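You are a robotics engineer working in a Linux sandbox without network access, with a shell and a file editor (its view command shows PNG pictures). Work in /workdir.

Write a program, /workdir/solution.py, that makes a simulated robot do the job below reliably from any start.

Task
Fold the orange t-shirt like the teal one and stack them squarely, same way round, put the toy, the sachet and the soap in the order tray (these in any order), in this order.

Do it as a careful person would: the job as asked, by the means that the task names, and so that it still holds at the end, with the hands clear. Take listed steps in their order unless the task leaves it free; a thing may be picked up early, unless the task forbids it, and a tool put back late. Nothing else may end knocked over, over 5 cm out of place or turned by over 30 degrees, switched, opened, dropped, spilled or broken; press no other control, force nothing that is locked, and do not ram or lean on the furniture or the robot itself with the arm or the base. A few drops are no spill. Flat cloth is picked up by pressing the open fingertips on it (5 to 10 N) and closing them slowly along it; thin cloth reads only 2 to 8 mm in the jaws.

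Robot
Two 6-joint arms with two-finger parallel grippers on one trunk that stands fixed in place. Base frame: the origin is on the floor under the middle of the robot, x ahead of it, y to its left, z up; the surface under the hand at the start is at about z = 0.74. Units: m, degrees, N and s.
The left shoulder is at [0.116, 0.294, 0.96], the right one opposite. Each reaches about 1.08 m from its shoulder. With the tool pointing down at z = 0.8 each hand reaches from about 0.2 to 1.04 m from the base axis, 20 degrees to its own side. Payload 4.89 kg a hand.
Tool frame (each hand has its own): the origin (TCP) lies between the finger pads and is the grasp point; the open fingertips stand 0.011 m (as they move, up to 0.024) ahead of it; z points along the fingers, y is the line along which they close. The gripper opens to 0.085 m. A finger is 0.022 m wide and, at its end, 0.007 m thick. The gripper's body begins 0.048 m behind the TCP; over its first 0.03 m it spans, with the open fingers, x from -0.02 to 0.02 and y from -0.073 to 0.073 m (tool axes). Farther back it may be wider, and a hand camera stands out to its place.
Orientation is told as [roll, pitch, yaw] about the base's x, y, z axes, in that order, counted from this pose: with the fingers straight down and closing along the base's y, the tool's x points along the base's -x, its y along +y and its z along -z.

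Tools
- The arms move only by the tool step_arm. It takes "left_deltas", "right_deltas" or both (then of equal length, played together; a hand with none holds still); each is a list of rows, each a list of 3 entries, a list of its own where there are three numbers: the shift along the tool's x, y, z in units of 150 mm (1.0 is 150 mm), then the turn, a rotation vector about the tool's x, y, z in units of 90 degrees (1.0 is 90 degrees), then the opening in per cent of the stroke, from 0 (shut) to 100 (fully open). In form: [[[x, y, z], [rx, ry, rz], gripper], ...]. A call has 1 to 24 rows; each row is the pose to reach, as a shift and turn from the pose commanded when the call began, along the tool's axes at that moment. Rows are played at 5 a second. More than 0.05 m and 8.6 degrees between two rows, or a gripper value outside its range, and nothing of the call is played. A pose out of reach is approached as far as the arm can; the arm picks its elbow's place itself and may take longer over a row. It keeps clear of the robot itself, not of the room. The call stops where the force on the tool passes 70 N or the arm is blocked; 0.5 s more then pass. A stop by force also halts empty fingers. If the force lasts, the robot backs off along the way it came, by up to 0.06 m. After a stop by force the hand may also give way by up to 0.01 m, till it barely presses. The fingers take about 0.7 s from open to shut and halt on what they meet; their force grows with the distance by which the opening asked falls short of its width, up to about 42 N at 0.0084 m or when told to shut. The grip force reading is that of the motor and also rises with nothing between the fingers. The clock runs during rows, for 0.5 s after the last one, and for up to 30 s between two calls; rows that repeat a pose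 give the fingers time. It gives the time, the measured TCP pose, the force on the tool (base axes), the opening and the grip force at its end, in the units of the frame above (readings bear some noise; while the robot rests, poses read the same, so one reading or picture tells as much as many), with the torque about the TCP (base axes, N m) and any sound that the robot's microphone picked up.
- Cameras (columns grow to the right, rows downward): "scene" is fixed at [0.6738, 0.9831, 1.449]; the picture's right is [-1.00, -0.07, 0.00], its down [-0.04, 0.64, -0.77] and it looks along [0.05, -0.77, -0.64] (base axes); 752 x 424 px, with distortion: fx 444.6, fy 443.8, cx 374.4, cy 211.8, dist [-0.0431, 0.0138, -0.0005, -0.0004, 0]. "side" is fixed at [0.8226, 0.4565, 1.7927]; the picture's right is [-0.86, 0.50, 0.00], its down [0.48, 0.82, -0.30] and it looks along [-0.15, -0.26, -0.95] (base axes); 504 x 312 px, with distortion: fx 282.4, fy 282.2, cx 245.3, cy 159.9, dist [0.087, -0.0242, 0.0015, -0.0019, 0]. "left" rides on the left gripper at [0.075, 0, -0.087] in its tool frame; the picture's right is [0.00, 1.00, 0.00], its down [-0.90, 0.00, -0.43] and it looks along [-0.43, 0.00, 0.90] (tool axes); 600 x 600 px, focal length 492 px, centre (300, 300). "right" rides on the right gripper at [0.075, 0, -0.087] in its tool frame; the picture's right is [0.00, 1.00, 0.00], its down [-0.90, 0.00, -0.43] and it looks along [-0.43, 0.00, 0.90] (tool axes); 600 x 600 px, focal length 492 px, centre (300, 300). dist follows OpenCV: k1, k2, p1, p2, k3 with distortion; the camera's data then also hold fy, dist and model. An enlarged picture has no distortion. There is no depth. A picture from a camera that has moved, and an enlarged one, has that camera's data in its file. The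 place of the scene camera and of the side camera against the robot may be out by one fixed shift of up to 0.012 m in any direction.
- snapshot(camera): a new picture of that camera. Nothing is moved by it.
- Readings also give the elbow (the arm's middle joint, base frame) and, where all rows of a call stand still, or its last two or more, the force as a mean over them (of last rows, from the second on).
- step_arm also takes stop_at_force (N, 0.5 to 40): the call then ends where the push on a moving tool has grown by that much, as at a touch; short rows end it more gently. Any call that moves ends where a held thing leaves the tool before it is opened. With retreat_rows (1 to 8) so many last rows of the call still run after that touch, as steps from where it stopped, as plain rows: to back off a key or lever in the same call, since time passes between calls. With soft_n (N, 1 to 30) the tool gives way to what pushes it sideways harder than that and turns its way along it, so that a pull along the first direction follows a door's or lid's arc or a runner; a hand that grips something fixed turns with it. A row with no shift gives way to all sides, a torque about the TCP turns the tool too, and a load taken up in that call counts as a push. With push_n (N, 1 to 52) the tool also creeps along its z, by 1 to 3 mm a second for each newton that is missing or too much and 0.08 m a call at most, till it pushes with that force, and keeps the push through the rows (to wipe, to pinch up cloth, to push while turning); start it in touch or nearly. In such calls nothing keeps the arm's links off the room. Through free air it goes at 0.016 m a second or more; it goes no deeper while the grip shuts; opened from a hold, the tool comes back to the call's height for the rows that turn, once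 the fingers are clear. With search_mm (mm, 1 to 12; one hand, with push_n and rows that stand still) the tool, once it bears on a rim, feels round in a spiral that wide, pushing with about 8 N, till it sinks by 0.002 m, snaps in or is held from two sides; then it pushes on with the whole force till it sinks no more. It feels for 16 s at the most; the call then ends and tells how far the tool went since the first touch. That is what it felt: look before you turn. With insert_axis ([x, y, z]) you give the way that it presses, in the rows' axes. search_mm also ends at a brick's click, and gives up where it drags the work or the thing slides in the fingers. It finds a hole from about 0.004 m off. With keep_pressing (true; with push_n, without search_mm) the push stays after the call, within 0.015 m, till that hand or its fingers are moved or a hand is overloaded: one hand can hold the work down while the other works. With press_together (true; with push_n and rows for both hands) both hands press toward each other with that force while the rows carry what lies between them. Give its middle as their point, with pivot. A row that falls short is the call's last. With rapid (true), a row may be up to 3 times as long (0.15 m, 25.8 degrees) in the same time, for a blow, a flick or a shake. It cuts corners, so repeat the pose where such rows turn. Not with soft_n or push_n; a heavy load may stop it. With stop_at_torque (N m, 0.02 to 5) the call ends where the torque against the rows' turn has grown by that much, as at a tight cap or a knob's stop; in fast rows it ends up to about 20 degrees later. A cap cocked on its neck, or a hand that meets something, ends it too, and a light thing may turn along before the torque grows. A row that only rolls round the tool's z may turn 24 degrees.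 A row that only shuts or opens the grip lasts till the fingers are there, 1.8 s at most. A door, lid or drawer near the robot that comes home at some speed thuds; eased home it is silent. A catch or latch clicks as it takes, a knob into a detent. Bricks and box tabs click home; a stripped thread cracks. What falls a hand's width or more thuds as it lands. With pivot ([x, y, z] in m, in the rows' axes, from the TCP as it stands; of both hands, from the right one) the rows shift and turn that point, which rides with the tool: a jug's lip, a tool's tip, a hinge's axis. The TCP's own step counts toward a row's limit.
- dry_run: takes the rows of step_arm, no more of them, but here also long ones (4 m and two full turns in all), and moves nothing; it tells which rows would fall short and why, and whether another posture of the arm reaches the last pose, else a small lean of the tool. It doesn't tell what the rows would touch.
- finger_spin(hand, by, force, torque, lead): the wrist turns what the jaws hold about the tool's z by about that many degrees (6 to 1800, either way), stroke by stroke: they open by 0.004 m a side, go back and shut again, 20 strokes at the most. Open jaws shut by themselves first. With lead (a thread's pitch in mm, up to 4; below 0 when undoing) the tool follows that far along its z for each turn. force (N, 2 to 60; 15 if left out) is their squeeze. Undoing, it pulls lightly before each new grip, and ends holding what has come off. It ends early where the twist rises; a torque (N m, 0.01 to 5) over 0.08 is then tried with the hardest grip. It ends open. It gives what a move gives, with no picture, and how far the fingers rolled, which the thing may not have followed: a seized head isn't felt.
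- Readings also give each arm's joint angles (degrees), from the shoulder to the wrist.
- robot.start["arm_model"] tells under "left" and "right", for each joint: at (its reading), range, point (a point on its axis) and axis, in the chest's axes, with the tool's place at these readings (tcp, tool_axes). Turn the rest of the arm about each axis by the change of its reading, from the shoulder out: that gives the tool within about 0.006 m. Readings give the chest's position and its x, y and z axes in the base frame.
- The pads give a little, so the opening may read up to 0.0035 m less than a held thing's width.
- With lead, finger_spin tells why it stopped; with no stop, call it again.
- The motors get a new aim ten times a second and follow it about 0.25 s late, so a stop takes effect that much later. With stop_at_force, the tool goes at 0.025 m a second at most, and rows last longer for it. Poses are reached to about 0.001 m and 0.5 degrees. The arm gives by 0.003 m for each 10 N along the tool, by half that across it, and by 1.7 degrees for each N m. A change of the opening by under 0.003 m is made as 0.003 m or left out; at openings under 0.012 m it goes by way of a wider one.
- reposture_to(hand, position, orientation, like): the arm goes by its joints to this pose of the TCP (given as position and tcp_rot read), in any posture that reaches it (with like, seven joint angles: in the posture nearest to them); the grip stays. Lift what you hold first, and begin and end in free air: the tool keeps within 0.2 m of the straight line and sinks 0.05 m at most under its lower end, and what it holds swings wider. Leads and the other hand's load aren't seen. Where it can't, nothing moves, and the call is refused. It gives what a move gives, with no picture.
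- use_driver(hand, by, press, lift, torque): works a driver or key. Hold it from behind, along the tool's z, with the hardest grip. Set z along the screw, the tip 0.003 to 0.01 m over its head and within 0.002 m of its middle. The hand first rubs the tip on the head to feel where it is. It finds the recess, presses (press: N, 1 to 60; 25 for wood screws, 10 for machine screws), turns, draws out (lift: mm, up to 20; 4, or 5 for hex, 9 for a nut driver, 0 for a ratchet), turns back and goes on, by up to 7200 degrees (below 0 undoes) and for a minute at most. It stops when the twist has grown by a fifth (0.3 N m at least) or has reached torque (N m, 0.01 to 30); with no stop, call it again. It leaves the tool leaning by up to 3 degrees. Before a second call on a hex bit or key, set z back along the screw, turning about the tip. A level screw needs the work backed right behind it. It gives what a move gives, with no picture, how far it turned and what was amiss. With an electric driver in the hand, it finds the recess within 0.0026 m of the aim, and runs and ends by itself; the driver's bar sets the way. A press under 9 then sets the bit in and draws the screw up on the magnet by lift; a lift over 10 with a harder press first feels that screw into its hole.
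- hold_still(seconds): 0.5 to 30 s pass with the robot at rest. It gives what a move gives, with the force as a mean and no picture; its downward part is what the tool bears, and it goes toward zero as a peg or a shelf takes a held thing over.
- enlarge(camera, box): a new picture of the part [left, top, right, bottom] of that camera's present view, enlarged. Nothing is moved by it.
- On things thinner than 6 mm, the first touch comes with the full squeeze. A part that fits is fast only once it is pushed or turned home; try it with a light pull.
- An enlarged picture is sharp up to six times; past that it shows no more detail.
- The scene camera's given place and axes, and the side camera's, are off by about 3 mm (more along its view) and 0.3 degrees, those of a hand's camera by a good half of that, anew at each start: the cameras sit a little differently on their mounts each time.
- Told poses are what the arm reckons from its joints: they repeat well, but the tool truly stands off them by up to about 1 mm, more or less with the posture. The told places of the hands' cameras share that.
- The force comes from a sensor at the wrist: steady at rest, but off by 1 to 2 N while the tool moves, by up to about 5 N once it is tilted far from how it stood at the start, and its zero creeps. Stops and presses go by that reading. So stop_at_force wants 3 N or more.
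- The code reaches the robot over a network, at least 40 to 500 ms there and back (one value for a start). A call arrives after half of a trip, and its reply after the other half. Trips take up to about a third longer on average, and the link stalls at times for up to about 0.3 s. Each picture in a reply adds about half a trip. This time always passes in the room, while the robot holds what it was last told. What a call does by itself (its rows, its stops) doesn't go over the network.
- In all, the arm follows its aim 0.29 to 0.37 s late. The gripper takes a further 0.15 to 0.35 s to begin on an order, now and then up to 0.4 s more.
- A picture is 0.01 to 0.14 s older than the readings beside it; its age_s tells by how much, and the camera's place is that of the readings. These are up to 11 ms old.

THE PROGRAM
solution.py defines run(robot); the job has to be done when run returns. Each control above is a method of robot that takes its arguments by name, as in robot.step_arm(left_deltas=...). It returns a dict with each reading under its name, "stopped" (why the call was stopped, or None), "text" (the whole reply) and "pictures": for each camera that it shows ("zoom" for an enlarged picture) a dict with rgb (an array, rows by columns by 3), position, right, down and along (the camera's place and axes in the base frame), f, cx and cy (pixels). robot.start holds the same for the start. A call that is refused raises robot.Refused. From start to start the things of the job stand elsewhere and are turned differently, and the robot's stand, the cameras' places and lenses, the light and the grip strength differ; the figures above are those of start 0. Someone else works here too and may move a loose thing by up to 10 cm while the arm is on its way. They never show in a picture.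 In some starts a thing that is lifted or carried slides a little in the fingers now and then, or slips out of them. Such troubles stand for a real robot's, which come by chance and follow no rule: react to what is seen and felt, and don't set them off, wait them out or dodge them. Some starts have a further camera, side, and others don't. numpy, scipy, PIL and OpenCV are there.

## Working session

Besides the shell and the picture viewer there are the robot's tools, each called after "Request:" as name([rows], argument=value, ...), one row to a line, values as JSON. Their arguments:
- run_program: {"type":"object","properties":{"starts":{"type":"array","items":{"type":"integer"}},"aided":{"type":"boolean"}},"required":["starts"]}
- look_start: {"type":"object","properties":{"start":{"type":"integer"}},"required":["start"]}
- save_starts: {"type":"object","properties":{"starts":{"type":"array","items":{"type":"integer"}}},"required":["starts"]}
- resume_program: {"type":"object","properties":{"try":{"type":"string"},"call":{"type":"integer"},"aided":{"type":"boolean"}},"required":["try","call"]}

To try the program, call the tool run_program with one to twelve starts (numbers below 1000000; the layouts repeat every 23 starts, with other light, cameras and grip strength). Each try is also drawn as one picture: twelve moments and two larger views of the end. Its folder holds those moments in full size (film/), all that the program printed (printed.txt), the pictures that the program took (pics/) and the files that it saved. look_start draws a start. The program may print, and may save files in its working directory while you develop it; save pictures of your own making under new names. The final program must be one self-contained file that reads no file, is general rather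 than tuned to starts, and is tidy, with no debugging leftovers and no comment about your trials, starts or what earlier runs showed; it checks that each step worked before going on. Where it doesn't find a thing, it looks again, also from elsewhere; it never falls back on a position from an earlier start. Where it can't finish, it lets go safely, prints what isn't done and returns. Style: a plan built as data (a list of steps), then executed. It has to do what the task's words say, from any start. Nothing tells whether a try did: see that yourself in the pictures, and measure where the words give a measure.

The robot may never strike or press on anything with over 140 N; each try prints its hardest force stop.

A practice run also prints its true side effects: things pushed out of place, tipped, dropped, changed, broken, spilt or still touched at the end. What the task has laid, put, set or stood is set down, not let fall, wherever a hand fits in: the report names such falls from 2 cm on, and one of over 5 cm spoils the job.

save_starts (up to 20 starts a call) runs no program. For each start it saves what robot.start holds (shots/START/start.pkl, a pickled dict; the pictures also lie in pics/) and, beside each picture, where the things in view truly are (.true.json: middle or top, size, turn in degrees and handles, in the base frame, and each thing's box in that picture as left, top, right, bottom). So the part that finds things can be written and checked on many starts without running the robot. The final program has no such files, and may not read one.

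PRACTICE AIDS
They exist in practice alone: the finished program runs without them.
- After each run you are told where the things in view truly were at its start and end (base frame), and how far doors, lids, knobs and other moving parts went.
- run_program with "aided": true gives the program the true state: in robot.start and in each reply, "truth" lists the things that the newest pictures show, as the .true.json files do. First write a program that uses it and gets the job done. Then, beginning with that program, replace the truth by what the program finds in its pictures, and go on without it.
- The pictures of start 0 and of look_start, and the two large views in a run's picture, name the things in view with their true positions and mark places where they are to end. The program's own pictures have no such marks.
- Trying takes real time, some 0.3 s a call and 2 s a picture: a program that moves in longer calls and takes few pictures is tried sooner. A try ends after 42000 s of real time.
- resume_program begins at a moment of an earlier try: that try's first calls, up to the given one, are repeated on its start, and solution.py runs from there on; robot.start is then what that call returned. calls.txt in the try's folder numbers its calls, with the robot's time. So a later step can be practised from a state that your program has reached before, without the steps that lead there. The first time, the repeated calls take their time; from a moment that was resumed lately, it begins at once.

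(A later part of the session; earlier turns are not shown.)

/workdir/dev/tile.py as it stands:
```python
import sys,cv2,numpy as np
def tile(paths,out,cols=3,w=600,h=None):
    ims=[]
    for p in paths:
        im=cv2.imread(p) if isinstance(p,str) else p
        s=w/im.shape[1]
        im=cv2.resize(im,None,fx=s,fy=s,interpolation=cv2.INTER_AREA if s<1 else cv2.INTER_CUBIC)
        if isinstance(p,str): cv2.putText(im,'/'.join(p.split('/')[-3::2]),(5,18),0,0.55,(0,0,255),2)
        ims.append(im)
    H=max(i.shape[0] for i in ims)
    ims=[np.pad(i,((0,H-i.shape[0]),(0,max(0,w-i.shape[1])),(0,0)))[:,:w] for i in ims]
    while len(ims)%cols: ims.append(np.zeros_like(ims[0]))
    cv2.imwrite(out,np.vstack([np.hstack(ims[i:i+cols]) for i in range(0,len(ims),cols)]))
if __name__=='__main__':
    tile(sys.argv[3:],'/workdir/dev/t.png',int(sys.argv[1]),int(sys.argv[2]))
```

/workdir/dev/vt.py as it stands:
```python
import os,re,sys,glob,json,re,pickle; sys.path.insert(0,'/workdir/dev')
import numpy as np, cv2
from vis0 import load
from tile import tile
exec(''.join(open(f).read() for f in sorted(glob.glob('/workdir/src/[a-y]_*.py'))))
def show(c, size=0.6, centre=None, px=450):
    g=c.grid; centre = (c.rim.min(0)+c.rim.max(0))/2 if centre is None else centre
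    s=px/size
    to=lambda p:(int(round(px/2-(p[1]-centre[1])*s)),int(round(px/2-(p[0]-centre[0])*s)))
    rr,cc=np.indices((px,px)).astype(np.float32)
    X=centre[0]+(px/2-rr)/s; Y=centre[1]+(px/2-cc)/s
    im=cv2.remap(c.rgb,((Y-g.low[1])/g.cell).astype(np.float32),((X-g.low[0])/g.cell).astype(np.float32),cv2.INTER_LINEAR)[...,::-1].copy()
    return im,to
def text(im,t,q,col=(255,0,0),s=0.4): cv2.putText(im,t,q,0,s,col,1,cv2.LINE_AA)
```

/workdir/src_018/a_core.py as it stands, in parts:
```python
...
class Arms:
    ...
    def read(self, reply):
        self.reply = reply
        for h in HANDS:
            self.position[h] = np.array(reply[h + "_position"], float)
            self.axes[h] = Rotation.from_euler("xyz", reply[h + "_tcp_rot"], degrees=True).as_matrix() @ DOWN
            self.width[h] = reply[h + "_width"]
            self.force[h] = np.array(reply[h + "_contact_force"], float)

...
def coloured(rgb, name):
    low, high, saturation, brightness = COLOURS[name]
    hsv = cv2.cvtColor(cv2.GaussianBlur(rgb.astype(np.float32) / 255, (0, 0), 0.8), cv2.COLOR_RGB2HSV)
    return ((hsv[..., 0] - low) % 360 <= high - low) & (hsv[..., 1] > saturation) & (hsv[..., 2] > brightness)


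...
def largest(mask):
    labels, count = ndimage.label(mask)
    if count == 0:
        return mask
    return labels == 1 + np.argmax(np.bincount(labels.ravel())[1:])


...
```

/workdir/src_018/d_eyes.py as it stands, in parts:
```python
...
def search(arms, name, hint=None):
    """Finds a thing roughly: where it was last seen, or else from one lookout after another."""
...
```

View /workdir/dev/t.png

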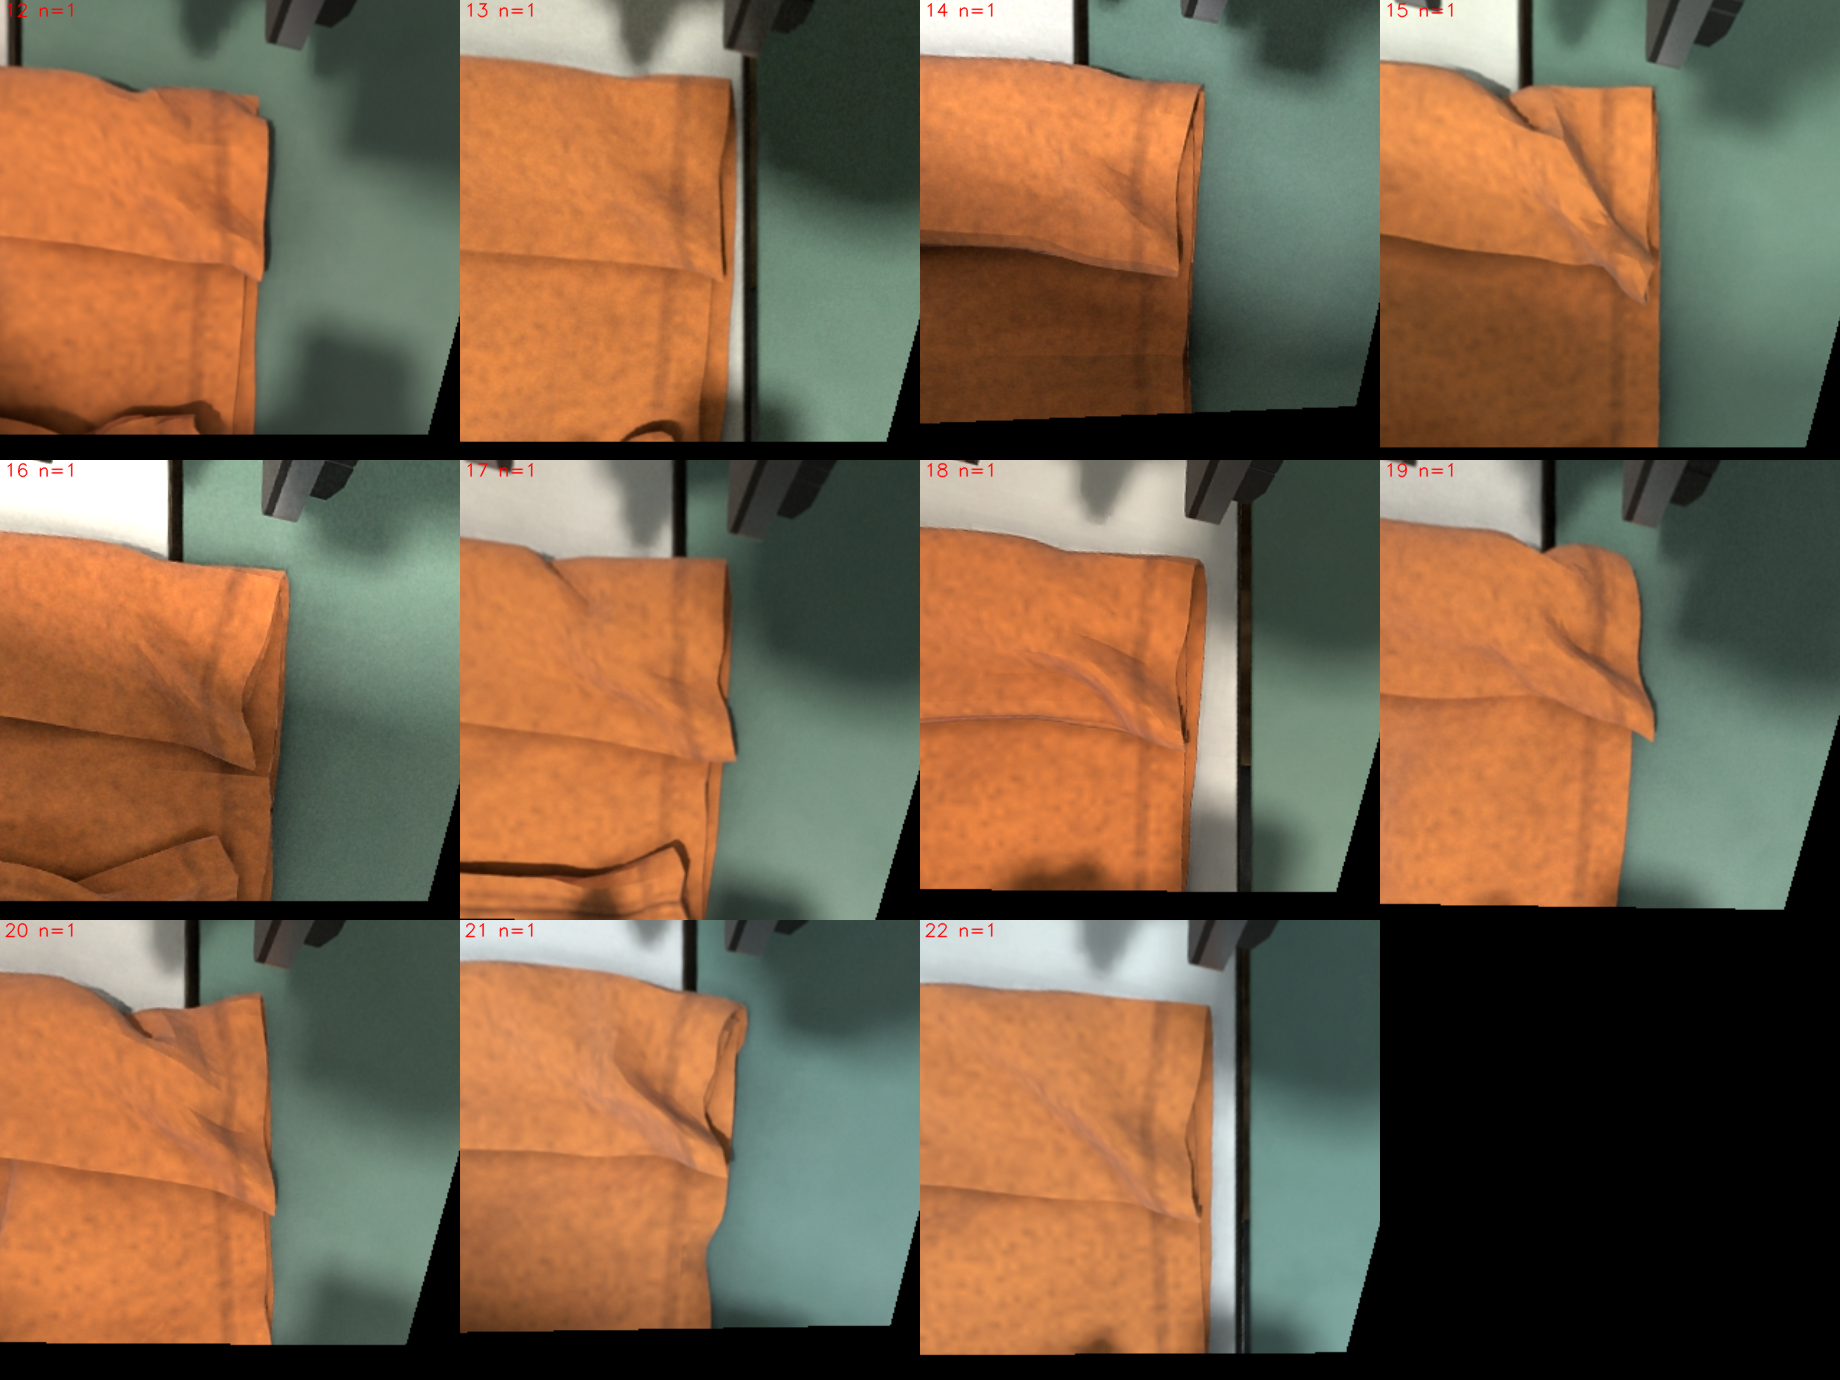

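View /workdir/dev/t1.png

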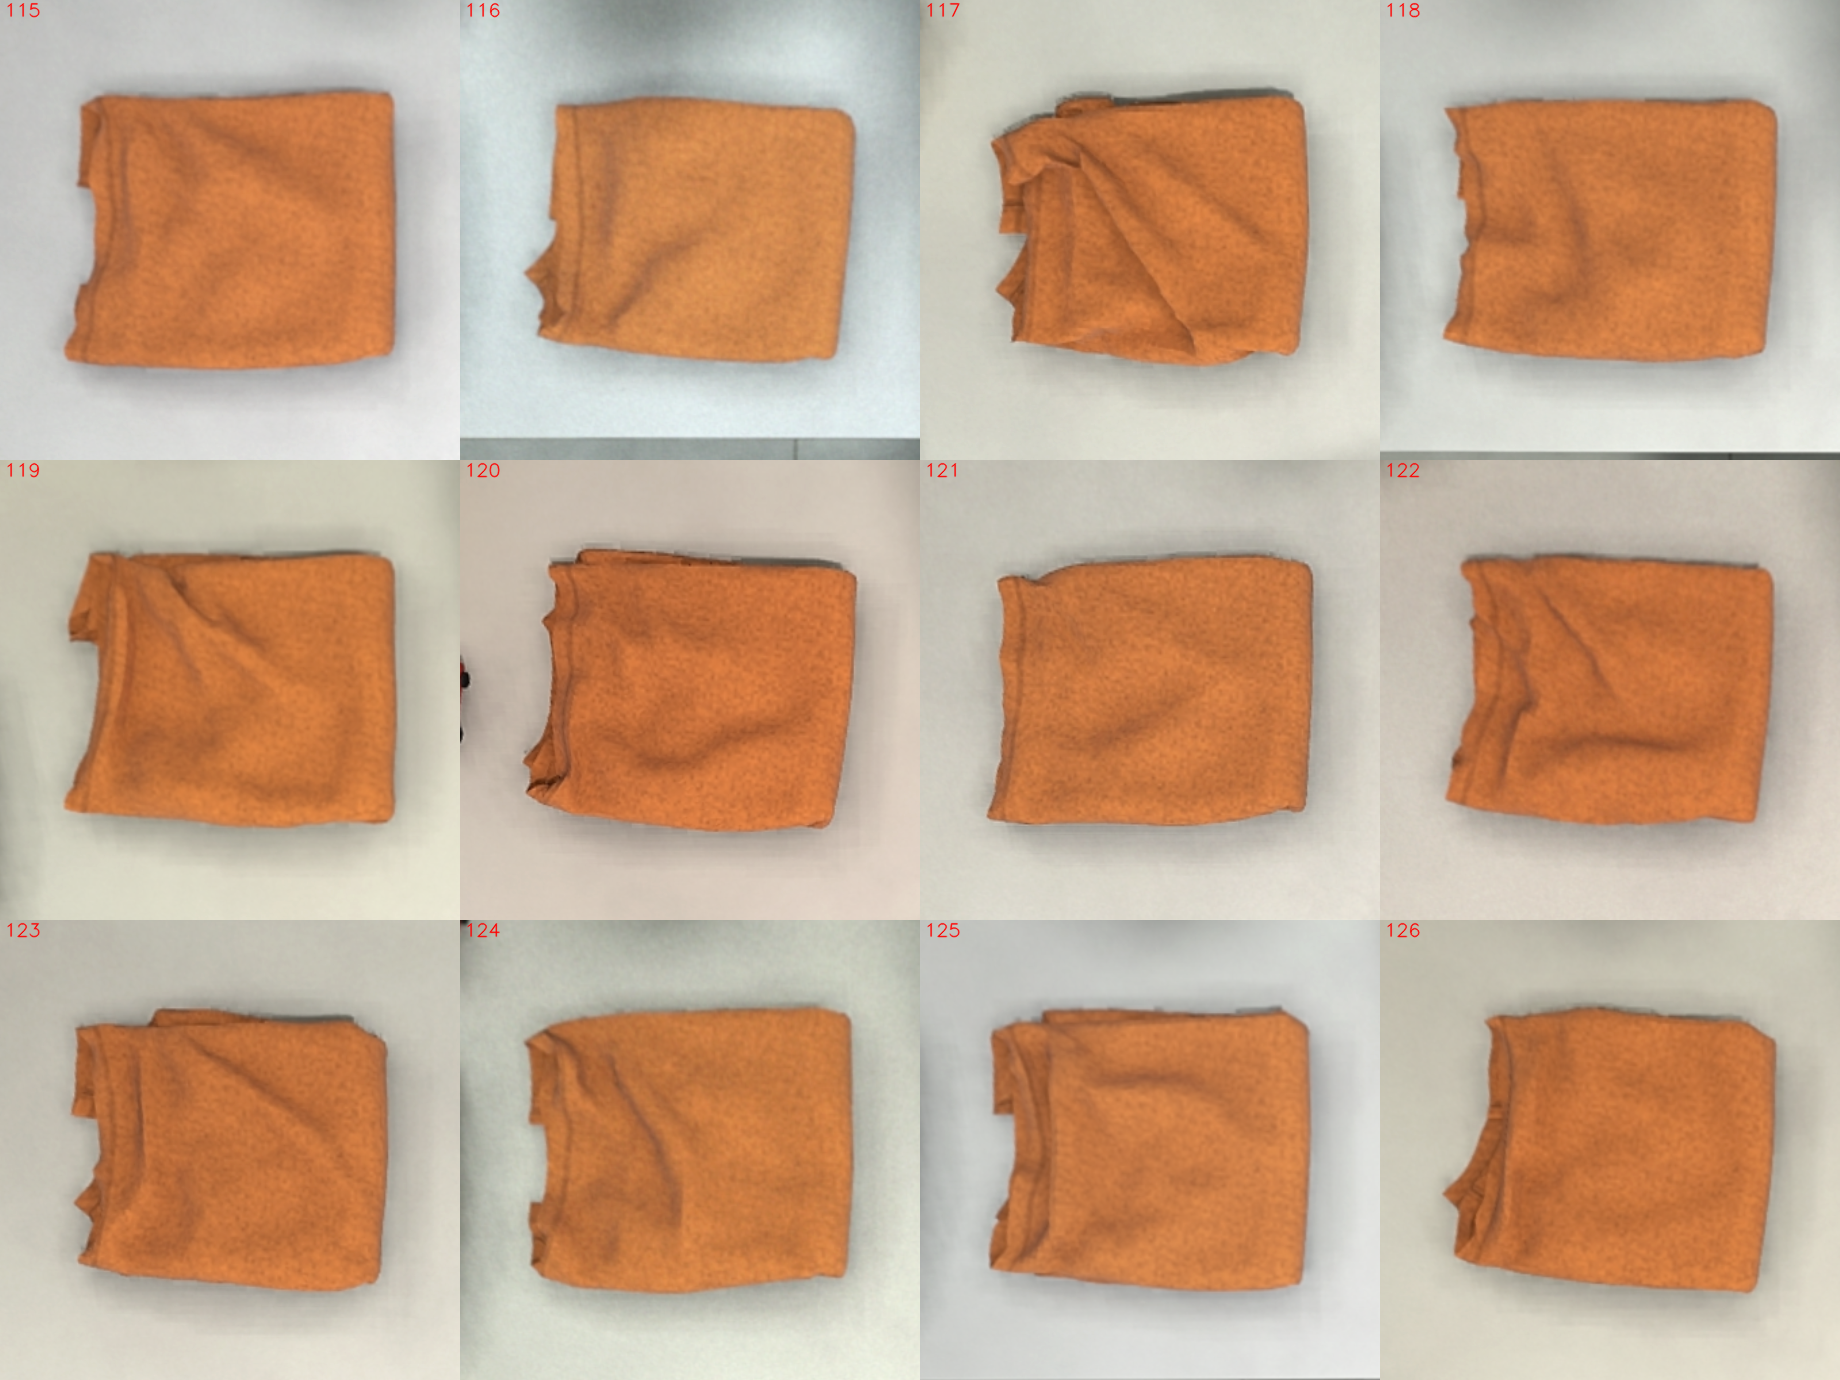

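```bash
cd /workdir; cat dev/devkit.py; awk '/STEP 3/{f=1} /STEP 4/{f=0} f' runs/017_start117/log.txt | tail -22 | cut -c1-330
```

```text
# development helpers: logging wrapper round the robot
import time, os, re, pickle, traceback
START = int(re.search(r'start(\d+)', os.getcwd()).group(1)) if 'start' in os.getcwd() else -1
EDGES = {0: .42, 1: .57, 2: .22, 3: .52, 4: .37, 5: .27, 6: .47, 7: .37, 8: .37, 9: .42, 10: .47, 11: .42}
def log(*a):
    with open('log.txt', 'a') as f:
        print(*[np.round(x, 3) if isinstance(x, (np.ndarray, float, np.floating)) else x for x in a], file=f)
class Logged:
    def __init__(self, robot):
        self._r = robot; self.start = robot.start; self.Refused = robot.Refused; self.n = 0; self.t0 = time.time(); self.truth = robot.start.get('truth'); self.t = 0
    def __getattr__(self, name):
        f = getattr(self._r, name)
        def call(**k):
            t0 = time.time(); r = f(**k); self.n += 1
            self.t = r.get('t') or self.t
            if r.get('truth'): self.truth = r['truth']
            if name == 'step_arm':
                rows = len(k.get('left_deltas') or k.get('right_deltas'))
                s = ' | '.join(f"{h[0]} {np.round(r[h+'_position'],3).tolist()} {[round(x) for x in r[h+'_tcp_rot']]} F{r[h+'_contact_force']} w{r[h+'_width']} g{r[h+'_grasp_force']}" for h in ('left', 'right') if h + '_deltas' in k)
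                extra = [l for l in r['text'].split('\n') if l.strip() and not re.match(r'(t:|left_|right_|chest|left joints|right joints)', l)]
                log(f"[{self.n}] {rows}r t={r['t']} real={time.time()-t0:.0f} {s} {'STOP ' + r['stopped'][:90] if r['stopped'] else ''} {extra if extra and not r['stopped'] else ''}".replace(', ', ','))
            elif name in ('snapshot', 'enlarge'):
                log(f"[{self.n}] {name} {k.get('camera')} t={r.get('t')} real={time.time()-t0:.0f}")
                if k.get('camera') in ('scene', 'right'): self.say()
            elif name != 'dry_run':
                log(f"[{self.n}] {name} real={time.time()-t0:.0f} {r['text'][:300]}")
            return r
        return call
    def thing(self, name='orange t-shirt'):
        for t in self.truth or []:
            if t['name'] == name: return t
    def say(self):
        t = self.thing()
        if t: log('   TRUTH', t.get('own_corners'), 'neck', t.get('neck'), 'open', t.get('lies_open'), 'top', t.get('top_z'))
STEP 3 fold it in half
[74] 8r t=185.1 real=5 l [0.535,-0.346,0.854] [21,-24,-16] F[0.0,-1.0,1.8] w0.0377 g0.1 | r [0.67,-0.364,0.854] [20,0,-1] F[-0.3,0.8,2.0] w0.0377 g0.1  
[75] snapshot left t=None real=2
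pinch left [ 0.546 -0.354] yaw -10.805 lean [28.249 14.66 ]
[76] snapshot right t=None real=2
   TRUTH [[0.628, -0.369, 0.752], [0.556, -0.333, 0.752], [0.638, -0.026, 0.781], [0.551, -0.012, 0.746]] neck [0.615, 0.084, 0.742] open 0.46 top 0.792
pinch right [ 0.668 -0.367] yaw -0.805 lean [ 0.281 19.998]
[77] 10r t=189.2 real=59 l [0.536,-0.334,0.768] [21,-25,-16] F[0.0,-1.5,4.1] w0.0061 g2.5 | r [0.668,-0.351,0.767] [20,0,-1] F[0.6,-0.9,4.8] w0.0035 g26.3  
[78] 2r t=195.7 real=189 l [0.535,-0.334,0.768] [21,-24,-16] F[-0.2,-0.1,4.8] w0.0043 g7.5  
[79] 2r t=202.3 real=201 l [0.535,-0.334,0.768] [21,-24,-15] F[0.2,-0.2,3.7] w0.0049 g4.2  
[80] 18r t=207.8 real=144 l [0.544,0.08,0.783] [8,-13,-12] F[0.3,-0.7,1.7] w0.0023 g25.4 | r [0.676,0.08,0.782] [3,10,-1] F[-1.1,0.2,1.4] w0.0035 g26.0  
[81] 1r t=209.6 real=51 l [0.544,0.08,0.783] [8,-13,-12] F[0.3,0.0,1.3] w0.0371 g0.0 | r [0.676,0.08,0.782] [3,10,-1] F[-0.5,0.9,0.3] w0.0377 g0.1  
[82] 4r t=211.3 real=43 l [0.535,0.089,0.87] [8,-13,-12] F[0.3,-0.1,0.0] w0.0377 g0.1 | r [0.683,0.089,0.87] [3,10,-1] F[-0.1,0.5,0.5] w0.0377 g0.1  
[83] 6r t=213.5 real=11 l [0.519,0.299,1.09] [0,0,0] F[0.7,-0.7,-0.4] w0.0853 g0.0 | r [0.53,-0.162,1.33] [0,0,0] F[0.7,-0.2,0.3] w0.0853 g0.1  
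[84] snapshot right t=None real=2
   TRUTH [[0.634, 0.113, 0.746], [0.576, 0.091, 0.75], [0.65, 0.006, 0.758], [0.555, 0.004, 0.745]] neck [0.624, 0.091, 0.741] open 0.24 top 0.794
LOOK area 0.041 print 0.0
SQUARE length 0.233 widths [0.201 0.189] all 0.201 stray 0.003 0.009 fill 0.872 at [0.609 0.002] 87.984 collar [ 0.117  0.056  0.11  -0.048]
```

```bash
cd /workdir; for r in 016 017; do for d in runs/${r}_start*; do echo -n "${d#*start}: "; python3 - $d <<'EOF'
import sys,re
L=open(sys.argv[1]+'/log.txt').read().split('\n')
i=max(k for k,l in enumerate(L) if l.startswith('STEP 3'))
out=[]
for l in L[i+1:]:
    if l.startswith('STEP'): break
    if l.startswith('pinch'): out.append(l.split()[1][0]+' '+l.split('lean')[1].strip()+' y'+re.search(r'\[\s*\S+\s+(\S+)\s*\]',l).group(1))
    m=re.match(r'\[\d+\] (\d+)r',l)
    if m and int(m.group(1)) in (10,2) or m and int(m.group(1))>14:
        out.append('('+m.group(1)+') '+' '.join(f"{h} F{f} w{float(w)*1000:.1f} g{float(g):.0f}" for h,f,w,g in re.findall(r'([lr]) \[.*?\] \[.*?\] F(\[.*?\]) w(\S+) g(\S+)',l)))
print(' '.join(out))
EOF
done; done
```

```text
100: l [32.847 14.458] y-0.367 r [-0.165 19.999] y-0.376 (10) l F[-1.4,-1.4,5.8] w2.9 g25 r F[-0.4,-1.0,5.3] w3.6 g25 (19) l F[0.2,-0.8,1.8] w2.9 g25 r F[0.7,-0.1,1.7] w3.6 g25
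101: l [42.177 14.459] y-0.382 r [-0.945 19.978] y-0.378 (10) l F[1.2,-0.7,5.3] w2.7 g31 r F[0.3,-0.4,5.0] w3.0 g31 (20) l F[0.3,-0.6,2.1] w2.3 g31 r F[1.0,-0.4,-0.1] w3.0 g31
102: l [33.186 13.66 ] y-0.36 r [ 0.319 19.997] y-0.368 (2) r F[0.8,0.5,6.9] w3.1 g31 (19) l F[-0.9,-0.3,1.0] w2.4 g35 r F[0.8,-2.2,1.0] w3.1 g30
103: l [28.371 14.423] y-0.365 r [ 0.448 19.995] y-0.366 (10) l F[0.1,-1.6,2.8] w2.3 g26 r F[0.7,-0.7,6.2] w2.6 g26 (18) l F[-0.4,-0.8,1.1] w2.3 g26 r F[0.1,-0.5,0.3] w2.3 g26
92: l [28.044 15.049] y-0.361 r [5.e-03 2.e+01] y-0.371 (10) l F[-0.5,-1.2,4.5] w3.3 g18 r F[-0.2,-1.6,3.6] w6.7 g3 (2) r F[-0.1,1.7,5.5] w3.7 g23 (18) l F[-0.3,-0.3,1.8] w3.3 g18 r F[0.0,-1.2,4.0] w3.3 g22
93: (10) l F[1.0,-1.6,1.3] w35.5 g0 r F[0.2,0.0,0.0] w35.1 g0 l [45.386 -0.202] y-0.397 r [-0.237  5.995] y-0.402 (10) l F[1.3,-2.5,3.8] w2.7 g34 r F[-0.4,-0.2,2.4] w3.1 g35 (18) l F[1.0,-1.4,1.4] w2.3 g35 r F[0.5,-0.5,0.1] w3.1 g34
94: l [33.081 13.913] y-0.372 r [ 0.166 19.999] y-0.374 (10) l F[1.2,-0.5,2.2] w2.8 g11 r F[0.0,-1.4,6.3] w3.1 g27 (19) l F[0.1,-0.3,1.0] w2.8 g12 r F[-0.3,0.3,0.4] w3.1 g27
95: l [38.158 12.525] y-0.364 r [ 0.418 19.996] y-0.37 (10) l F[-0.7,-2.2,3.1] w2.3 g22 r F[-0.3,-0.5,5.7] w3.1 g31 (20) l F[-0.5,-0.9,1.0] w2.3 g22 r F[-0.2,-0.8,1.5] w3.1 g31
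96: l [34.697  7.024] y-0.413 r [ 0.217 19.999] y-0.412 (18) l F[0.7,0.0,1.3] w2.9 g24 r F[-0.4,-1.6,1.8] w3.1 g31
97: l [33.134 13.786] y-0.373 r [ 0.243 19.999] y-0.378 (10) l F[2.2,2.0,-0.9] w2.5 g35 r F[0.7,-1.8,7.1] w2.7 g33 (19) l F[0.9,0.0,0.3] w2.5 g34 r F[0.0,-0.8,0.9] w2.5 g33
98: l [28.12  14.906] y-0.351 r [ 0.106 20.   ] y-0.359 (10) l F[-0.8,-1.6,4.7] w2.8 g34 r F[-0.1,-2.3,5.6] w2.8 g27 (18) l F[0.3,-1.1,2.7] w2.8 g34 r F[0.3,0.5,2.1] w2.8 g27
99: l [33.034 14.026] y-0.371 r [ 0.098 20.   ] y-0.381 (10) l F[1.0,-0.5,3.2] w2.9 g32 r F[0.7,-0.9,2.9] w6.1 g3 (2) r F[0.2,0.9,1.5] w4.5 g8 (2) r F[0.9,0.8,1.2] w4.5 g9 (19) l F[0.5,-0.3,1.5] w2.4 g32 r F[0.2,0.1,0.0] w4.5 g8
115: l [28.342 14.48 ] y-0.366 r [ 0.408 19.996] y-0.363 (10) l F[0.6,-2.3,4.5] w3.2 g11 r F[0.3,-0.7,7.3] w2.9 g34 (2) l F[-0.1,-1.1,4.4] w3.2 g34 (18) l F[0.2,-0.9,1.2] w3.2 g34 r F[0.2,-0.3,1.4] w2.9 g33
116: l [44.134  2.316] y-0.387 r [ 0.754 19.986] y-0.393 (10) l F[1.2,1.3,5.5] w3.3 g36 r F[-1.4,-0.8,3.6] w3.3 g37 (19) l F[0.7,0.6,2.0] w3.3 g37 r F[-0.8,0.0,0.4] w3.3 g37
117: l [28.249 14.66 ] y-0.354 r [ 0.281 19.998] y-0.367 (10) l F[0.0,-1.5,4.1] w6.1 g2 r F[0.6,-0.9,4.8] w3.5 g26 (2) l F[-0.2,-0.1,4.8] w4.3 g8 (2) l F[0.2,-0.2,3.7] w4.9 g4 (18) l F[0.3,-0.7,1.7] w2.3 g25 r F[-1.1,0.2,1.4] w3.5 g26
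118: l [43.253 10.82 ] y-0.368 r [ 0.758 19.986] y-0.379 (2) r F[-0.6,-0.4,3.3] w2.5 g45 (20) l F[0.0,-0.7,1.2] w2.5 g45 r F[-0.9,-1.2,1.1] w2.5 g44
119: l [38.45  11.598] y-0.396 r [ 0.901 19.98 ] y-0.397 (19) l F[0.4,0.1,-0.2] w3.1 g11 r F[0.8,-0.7,1.5] w3.1 g25
120: l [28.728 13.698] y-0.367 r [ 0.956 19.977] y-0.38 (10) l F[-2.1,-1.2,2.8] w3.6 g7 r F[-0.2,-0.4,3.4] w2.1 g15 (2) l F[-1.4,0.5,3.3] w2.7 g21 (18) l F[-0.1,0.2,0.1] w2.7 g21 r F[-0.1,-0.2,-0.3] w2.1 g14
121: l [33.191 13.65 ] y-0.361 r [ 0.325 19.997] y-0.372 (2) l F[0.3,1.3,2.3] w3.6 g8 (2) l F[0.3,1.3,1.2] w3.6 g5 (19) l F[-0.1,-0.3,1.4] w3.6 g6 r F[-0.4,-0.7,0.8] w2.9 g33
122: l [28.48  14.207] y-0.361 r [ 0.601 19.991] y-0.366 (2) l F[-0.5,-1.3,2.6] w3.6 g9 (2) l F[-1.1,-1.6,2.4] w2.8 g34 (18) l F[0.0,-1.3,0.4] w2.8 g34 r F[0.0,0.2,1.0] w2.4 g34
123: l [28.63  13.902] y-0.367 r [ 0.814 19.983] y-0.381 (10) l F[1.5,-1.5,3.0] w2.4 g41 r F[-0.6,-2.3,6.0] w3.2 g35 (18) l F[1.1,-0.2,1.1] w2.4 g41 r F[0.2,-0.3,1.3] w3.2 g36
124: l [28.452 14.262] y-0.359 r [ 0.562 19.992] y-0.372 (10) l F[2.6,-0.5,2.5] w3.2 g45 r F[-0.4,-1.9,4.0] w3.2 g33 (18) l F[1.1,-1.2,-0.3] w2.9 g44 r F[0.5,0.1,-0.3] w3.2 g32
125: l [33.165 13.712] y-0.353 r [ 0.287 19.998] y-0.367 (2) l F[0.2,-0.5,3.4] w2.4 g41 (19) l F[0.6,0.0,1.1] w2.4 g40 r F[-0.9,-0.6,1.1] w2.8 g41
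126: l [33.458 12.98 ] y-0.373 r [ 0.727 19.987] y-0.377 (2) l F[-0.9,-0.5,-0.3] w37.6 g0 l [33.458 12.98 ] y-0.362 (10) l F[-1.5,-0.9,3.1] w2.7 g26 (19) l F[0.5,-0.6,1.1] w2.7 g25 r F[-0.4,0.3,0.4] w2.3 g26
```

```bash
cd /workdir; for d in runs/017_start*; do echo -n "${d#*start}: "; python3 - $d <<'EOF'
import sys,re
L=open(sys.argv[1]+'/log.txt').read().split('\n')
out=[];t=None
for l in L:
    if 'TRUTH' in l: t=l
    if l.startswith(('SQUARE','STACKED','READY')): out.append(l[:3]+' '+t.split('top')[1]+' '+' '.join(re.findall(r', (0\.\d+)\]',t.split('neck')[0])))
print(' | '.join(out[-4:]))
EOF
done; ls runs/018_start13/film; python3 - <<'EOF'
import cv2,glob,numpy as np
print(cv2.imread('/workdir/runs/018_start13/film.png').shape,[cv2.imread(f).shape for f in sorted(glob.glob('/workdir/runs/018_start13/film/*'))][-3:])
EOF
```

```text
115: REA  0.768 0.75 0.742 0.741 0.746 | SQU  0.785 0.748 0.755 0.777 0.746 | SQU  0.779 0.752 0.742 0.76 0.745 | STA  0.817 0.785 0.791 0.787 0.795
116: REA  0.786 0.761 0.742 0.741 0.752 | SQU  0.783 0.761 0.764 0.77 0.751 | SQU  0.78 0.742 0.747 0.758 0.75 | STA  0.834 0.787 0.786 0.796 0.804
117: REA  0.781 0.752 0.742 0.741 0.751 | SQU  0.792 0.752 0.752 0.781 0.746 | SQU  0.794 0.746 0.75 0.758 0.745 | STA  0.819 0.788 0.787 0.792 0.805
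118: REA  0.768 0.747 0.742 0.741 0.747 | SQU  0.775 0.751 0.756 0.764 0.752 | SQU  0.782 0.746 0.753 0.754 0.747 | STA  0.816 0.783 0.787 0.789 0.799
119: REA  0.769 0.751 0.742 0.741 0.748 | SQU  0.772 0.751 0.748 0.771 0.749 | SQU  0.78 0.763 0.751 0.751 0.746 | STA  0.826 0.794 0.795 0.79 0.797
120: REA  0.769 0.754 0.742 0.741 0.745 | SQU  0.784 0.753 0.758 0.773 0.745 | SQU  0.78 0.748 0.753 0.755 0.745 | STA  0.818 0.79 0.783 0.789 0.805
121: REA  0.771 0.749 0.742 0.741 0.755 | SQU  0.785 0.749 0.754 0.771 0.753 | SQU  0.779 0.746 0.742 0.756 0.752 | STA  0.823 0.793 0.787 0.792 0.798
122: REA  0.778 0.746 0.746 0.741 0.745 | SQU  0.778 0.746 0.75 0.77 0.745 | SQU  0.785 0.748 0.751 0.759 0.745 | STA  0.82 0.783 0.788 0.788 0.812
123: REA  0.773 0.745 0.742 0.742 0.749 | SQU  0.781 0.745 0.75 0.771 0.746 | SQU  0.783 0.75 0.747 0.763 0.746 | STA  0.821 0.783 0.791 0.793 0.804
124: REA  0.767 0.747 0.742 0.741 0.752 | SQU  0.775 0.747 0.752 0.768 0.751 | SQU  0.779 0.75 0.743 0.753 0.748 | STA  0.815 0.786 0.792 0.791 0.801
125: REA  0.768 0.747 0.742 0.741 0.749 | SQU  0.776 0.747 0.754 0.772 0.747 | SQU  0.779 0.75 0.748 0.749 0.746 | STA  0.821 0.781 0.787 0.787 0.809
126: REA  0.779 0.752 0.745 0.742 0.746 | SQU  0.781 0.752 0.757 0.778 0.745 | SQU  0.785 0.748 0.755 0.766 0.744 | STA  0.832 0.792 0.783 0.791 0.813
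00_0s.png
01_19s.png
02_32s.png
03_54s.png
04_73s.png
05_91s.png
06_103s.png
07_125s.png
08_151s.png
09_178s.png
10_199s.png
11_227s.png
(1000, 1280, 3) [(400, 640, 3), (400, 640, 3), (400, 640, 3)]
```

```bash
cd /workdir; cat > dev/sc.py <<'EOF'
exec(open('/workdir/dev/vt.py').read())
ims=[]
for d in sorted(glob.glob(f'/workdir/runs/{sys.argv[1]}_start*')):
    im=cv2.imread(sorted(glob.glob(d+'/film/*'))[-1]); m=largest(coloured(im[...,::-1],'orange')&(cv2.cvtColor(im,cv2.COLOR_BGR2HSV)[...,1]>140)); r,c=[int(x) for x in ndimage.center_of_mass(m)]
    P=cv2.copyMakeBorder(im,100,100,100,100,0)[r+100-65:r+100+65,c+100-65:c+100+65]
    P=cv2.resize(P,(460,460),interpolation=cv2.INTER_CUBIC); text(P,d.split('start')[1],(4,16),(0,0,255),0.6); ims.append(P)
tile(ims,'/workdir/dev/t.png',4,460)
EOF
python3 dev/sc.py 018
```

```text
(no output)
```

View /workdir/dev/t.png

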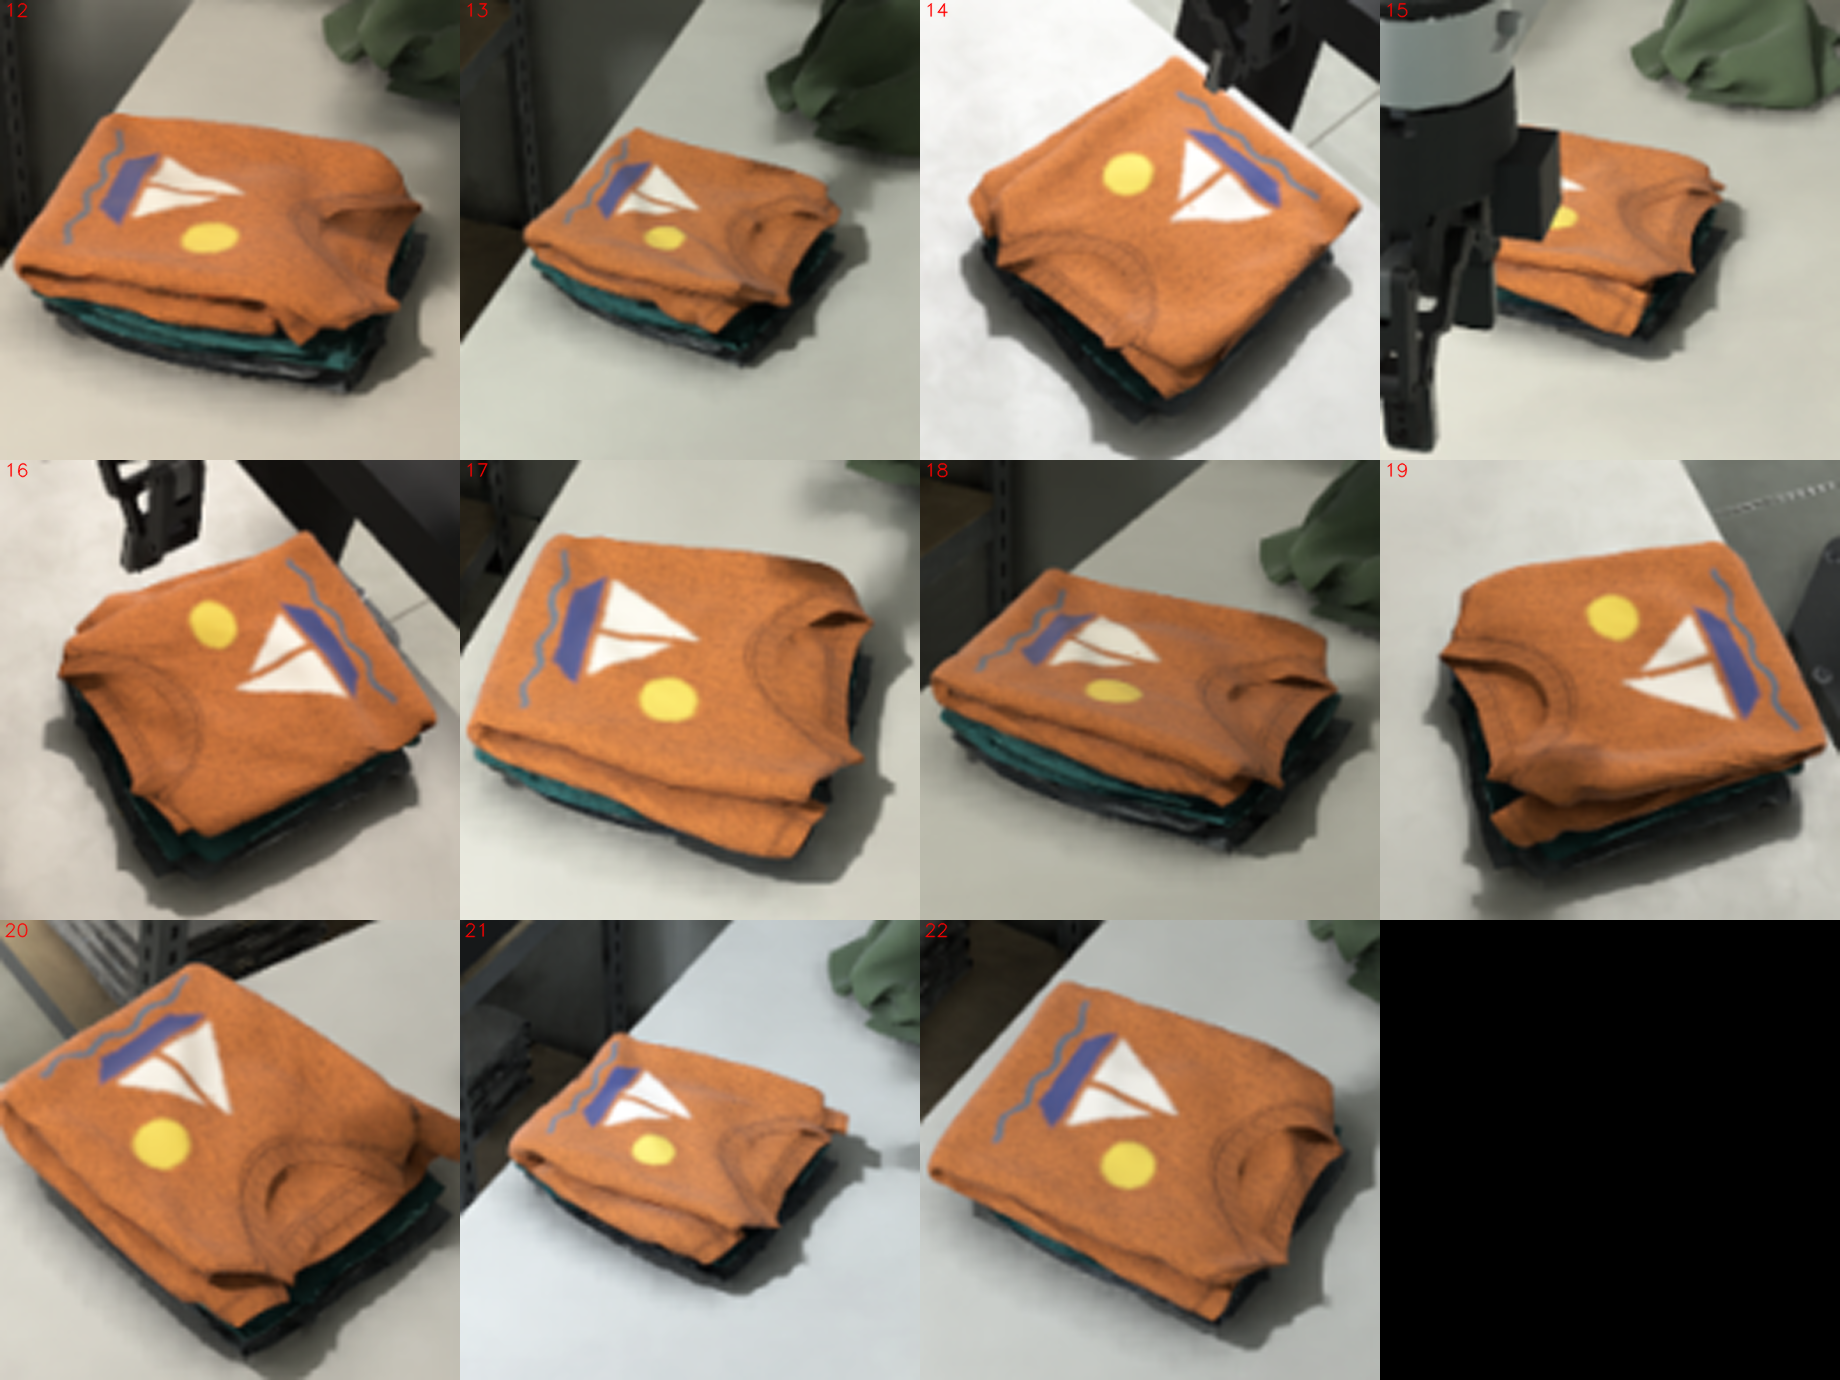

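```bash
cd /workdir; for f in runs/01[2-7]_start*/log.txt; do n=$(grep -c '^STACKED' $f); if [ $n -gt 1 ]; then echo "$f $n"; grep '^STACKED\|^STEP\|^TROUBLE\|^PILE' $f | cut -c1-120 | awk '/^STEP/{printf "%s ",$2; next} {print "\n  "$0}' | tr -s '\n'; echo; fi; done
```

```text
runs/012_start3/log.txt 2

  PILE [0.662 0.284] 1.325
open_shirt fold_near_side fold_in_half stack 
  PILE [0.661 0.284] 1.366
  STACKED run -0.155 0.113 reach -0.115 0.1 size 0.268 0.215 area 0.044
pat 
  STACKED run -0.151 0.113 reach -0.115 0.099 size 0.264 0.214 area 0.042
goods 
runs/016_start92/log.txt 2
0 
  PILE [0.56  0.445] 2.769
1 1 1 2 3 4 
  PILE [0.56  0.444] 3.236
  STACKED run -0.125 0.135 reach -0.106 0.121 size [0.261 0.227] fill 0.884 teal 0.0 print 72.52 394.8
1 1 1 2 3 4 
  PILE [0.559 0.444] 2.99
  STACKED run -0.131 0.135 reach -0.107 0.129 size [0.266 0.236] fill 0.849 teal 0.0 print 69.65 394.8
5 6 7 8 9 10 
runs/016_start98/log.txt 2
0 
  PILE [0.628 0.452] -5.811
1 1 1 2 3 4 
  PILE [0.628 0.452] -5.415
  STACKED run -0.127 0.127 reach -0.112 0.127 size [0.254 0.239] fill 0.854 teal 0.0 print 78.19 448.4
1 1 1 1 1 1 1 2 3 4 
  PILE [0.627 0.452] -5.793
  STACKED run -0.131 0.122 reach -0.105 0.131 size [0.253 0.236] fill 0.835 teal 0.001 print 77.4 448.4
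5 6 7 8 9 10 
```

```bash
cd /workdir; python3 - <<'EOF'
import glob,re,numpy as np
rows=[]
for f in sorted(glob.glob('runs/01[4-7]_start*/log.txt')):
    p=None;sq=None
    for l in open(f):
        if l.startswith('PILE'): p=[float(x) for x in re.findall(r'-?\d+\.\d*',l)]
        if l.startswith('SQUARE'): sq=[float(x) for x in re.findall(r'-?\d+\.\d*',l)]
        if l.startswith('STACKED'):
            v=[float(x) for x in re.findall(r'-?\d+\.\d*',l)][:4]
            rows.append((f[5:8],f.split('start')[1].split('/')[0],*p,*v,sq[0],sq[3]))
rows.sort(key=lambda r:(round(r[3],2),r[0]))
for r in rows: print(r[0],r[1].rjust(3),'pile %.3f %.3f %5.1f'%r[2:5],'near %4.0f far %4.0f right %4.0f left %4.0f'%(-r[5]*1000-122,r[6]*1000-122,-r[7]*1000-107.5,r[8]*1000-107.5),'packet %.3f %.3f'%r[9:])
EOF
for v in 014 015 016 017; do grep -n "target, \|target =" src_$v/f_fold.py; done
```

```text
016  96 pile 0.525 0.252   5.0 near    5 far    7 right    6 left   16 packet 0.234 0.215
015  73 pile 0.525 0.256   4.1 near    4 far   -3 right    4 left    2 packet 0.236 0.216
017 119 pile 0.521 0.257   4.0 near   12 far   -7 right    0 left   10 packet 0.243 0.204
015  70 pile 0.716 0.272   2.9 near    1 far   13 right   10 left    6 packet 0.238 0.216
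016  93 pile 0.718 0.271   3.5 near    5 far    3 right   16 left    2 packet 0.239 0.211
017 116 pile 0.717 0.270   2.9 near    1 far    7 right   14 left  -16 packet 0.233 0.190
016  95 pile 0.662 0.285   1.5 near   -1 far   12 right   -0 left   18 packet 0.240 0.220
017 118 pile 0.662 0.284   1.4 near    5 far    4 right    4 left    8 packet 0.241 0.193
015  72 pile 0.660 0.286   1.4 near    4 far    5 right    4 left   14 packet 0.243 0.221
015  78 pile 0.584 0.290  -1.6 near    1 far    2 right    8 left   -6 packet 0.236 0.202
015  79 pile 0.631 0.289  -2.4 near   -2 far   15 right    4 left   12 packet 0.238 0.216
016 101 pile 0.584 0.291  -2.5 near    7 far   13 right   -0 left   16 packet 0.249 0.221
016 102 pile 0.627 0.290  -1.4 near    1 far    5 right  -10 left   -2 packet 0.230 0.199
017 124 pile 0.579 0.293  -2.4 near    4 far    0 right    4 left   -2 packet 0.242 0.208
017 125 pile 0.624 0.289  -2.0 near    4 far    2 right   -0 left   16 packet 0.237 0.208
015  71 pile 0.378 0.311  -0.7 near   -1 far    8 right    2 left    4 packet 0.238 0.213
016  94 pile 0.375 0.308  -0.3 near    2 far    5 right   14 left   16 packet 0.235 0.221
017 117 pile 0.379 0.309  -0.6 near    1 far   14 right    0 left    8 packet 0.233 0.201
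015  76 pile 0.537 0.316   4.2 near   -1 far    4 right    4 left   10 packet 0.238 0.216
016  99 pile 0.536 0.317   3.7 near    6 far   11 right   -6 left    4 packet 0.239 0.199
017 122 pile 0.534 0.315   3.9 near    4 far    1 right    8 left  -14 packet 0.237 0.197
015  74 pile 0.436 0.331   4.8 near   -6 far   12 right   12 left   16 packet 0.236 0.218
016  97 pile 0.434 0.330   5.1 near    2 far   14 right    4 left    8 packet 0.235 0.204
017 120 pile 0.436 0.332   5.1 near   -4 far   14 right   10 left   -2 packet 0.237 0.202
015  77 pile 0.543 0.360   0.2 near    4 far    2 right   -6 left   -6 packet 0.239 0.195
015  80 pile 0.582 0.359   1.7 near    4 far   -2 right   10 left    8 packet 0.246 0.212
016 100 pile 0.545 0.360   1.0 near    5 far    9 right    2 left   10 packet 0.236 0.206
016 103 pile 0.582 0.356   2.2 near    1 far    9 right   -2 left    6 packet 0.234 0.206
017 123 pile 0.541 0.358  -0.0 near    7 far    4 right   -4 left    8 packet 0.236 0.201
017 126 pile 0.577 0.359   2.5 near    6 far   10 right  -14 left   20 packet 0.238 0.203
016  92 pile 0.560 0.444   3.2 near    3 far   13 right   -2 left   14 packet 0.244 0.203
016  92 pile 0.559 0.444   3.0 near    9 far   13 right   -0 left   22 packet 0.239 0.213
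015  69 pile 0.561 0.445   2.9 near    5 far    4 right    6 left    8 packet 0.245 0.210
015  75 pile 0.632 0.453  -5.3 near    2 far    4 right   -4 left   12 packet 0.239 0.206
016  98 pile 0.628 0.452  -5.4 near    5 far    5 right    4 left   20 packet 0.236 0.213
016  98 pile 0.627 0.452  -5.8 near    9 far    0 right   -2 left   24 packet 0.239 0.213
017 115 pile 0.561 0.446   2.8 near    9 far   -3 right    6 left   12 packet 0.246 0.204
017 121 pile 0.632 0.449  -5.4 near    4 far   -6 right   12 left   -4 packet 0.244 0.198
156:    target, job.near_pile = Frame(pile.place(min(lead, 0.0) - 0.006, 0.0), pile.along, pile.out), True
159:    hold.carry(station(target, hang + 0.005, top + hang - 0.015), station(target, 0.6 * hang, top + 0.65 * hang),
160:               station(target, 0.3 * hang, top + 0.38 * hang), station(target, 0.1 * hang, top + 0.16 * hang),
161:               station(target, 0.0, top + 0.012), step=0.03)
163:    target, job.near_pile = Frame(pile.place(min(lead, 0.0) - 0.003, 0.0), pile.along, pile.out), True
166:    hold.carry(station(target, hang + 0.005, top + hang - 0.015), station(target, 0.6 * hang, top + 0.65 * hang),
167:               station(target, 0.3 * hang, top + 0.38 * hang), station(target, 0.1 * hang, top + 0.16 * hang),
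168:               station(target, 0.0, top + 0.012), step=0.03)
163:    target, job.near_pile = Frame(pile.place(min(lead, 0.0) - 0.003, 0.0), pile.along, pile.out), True
166:    hold.carry(station(target, hang + 0.005, top + hang - 0.015), station(target, 0.6 * hang, top + 0.65 * hang),
167:               station(target, 0.3 * hang, top + 0.38 * hang), station(target, 0.1 * hang, top + 0.16 * hang),
168:               station(target, 0.0, top + 0.012), step=0.03)
167:    target, job.near_pile = Frame(pile.place(min(lead, 0.0) - 0.003, -0.001), pile.along, pile.out), True
170:    hold.carry(station(target, hang + 0.005, top + hang - 0.015), station(target, 0.6 * hang, top + 0.65 * hang),
171:               station(target, 0.3 * hang, top + 0.38 * hang), station(target, 0.1 * hang, top + 0.16 * hang),
172:               station(target, 0.0, top + 0.012), step=0.03)
```

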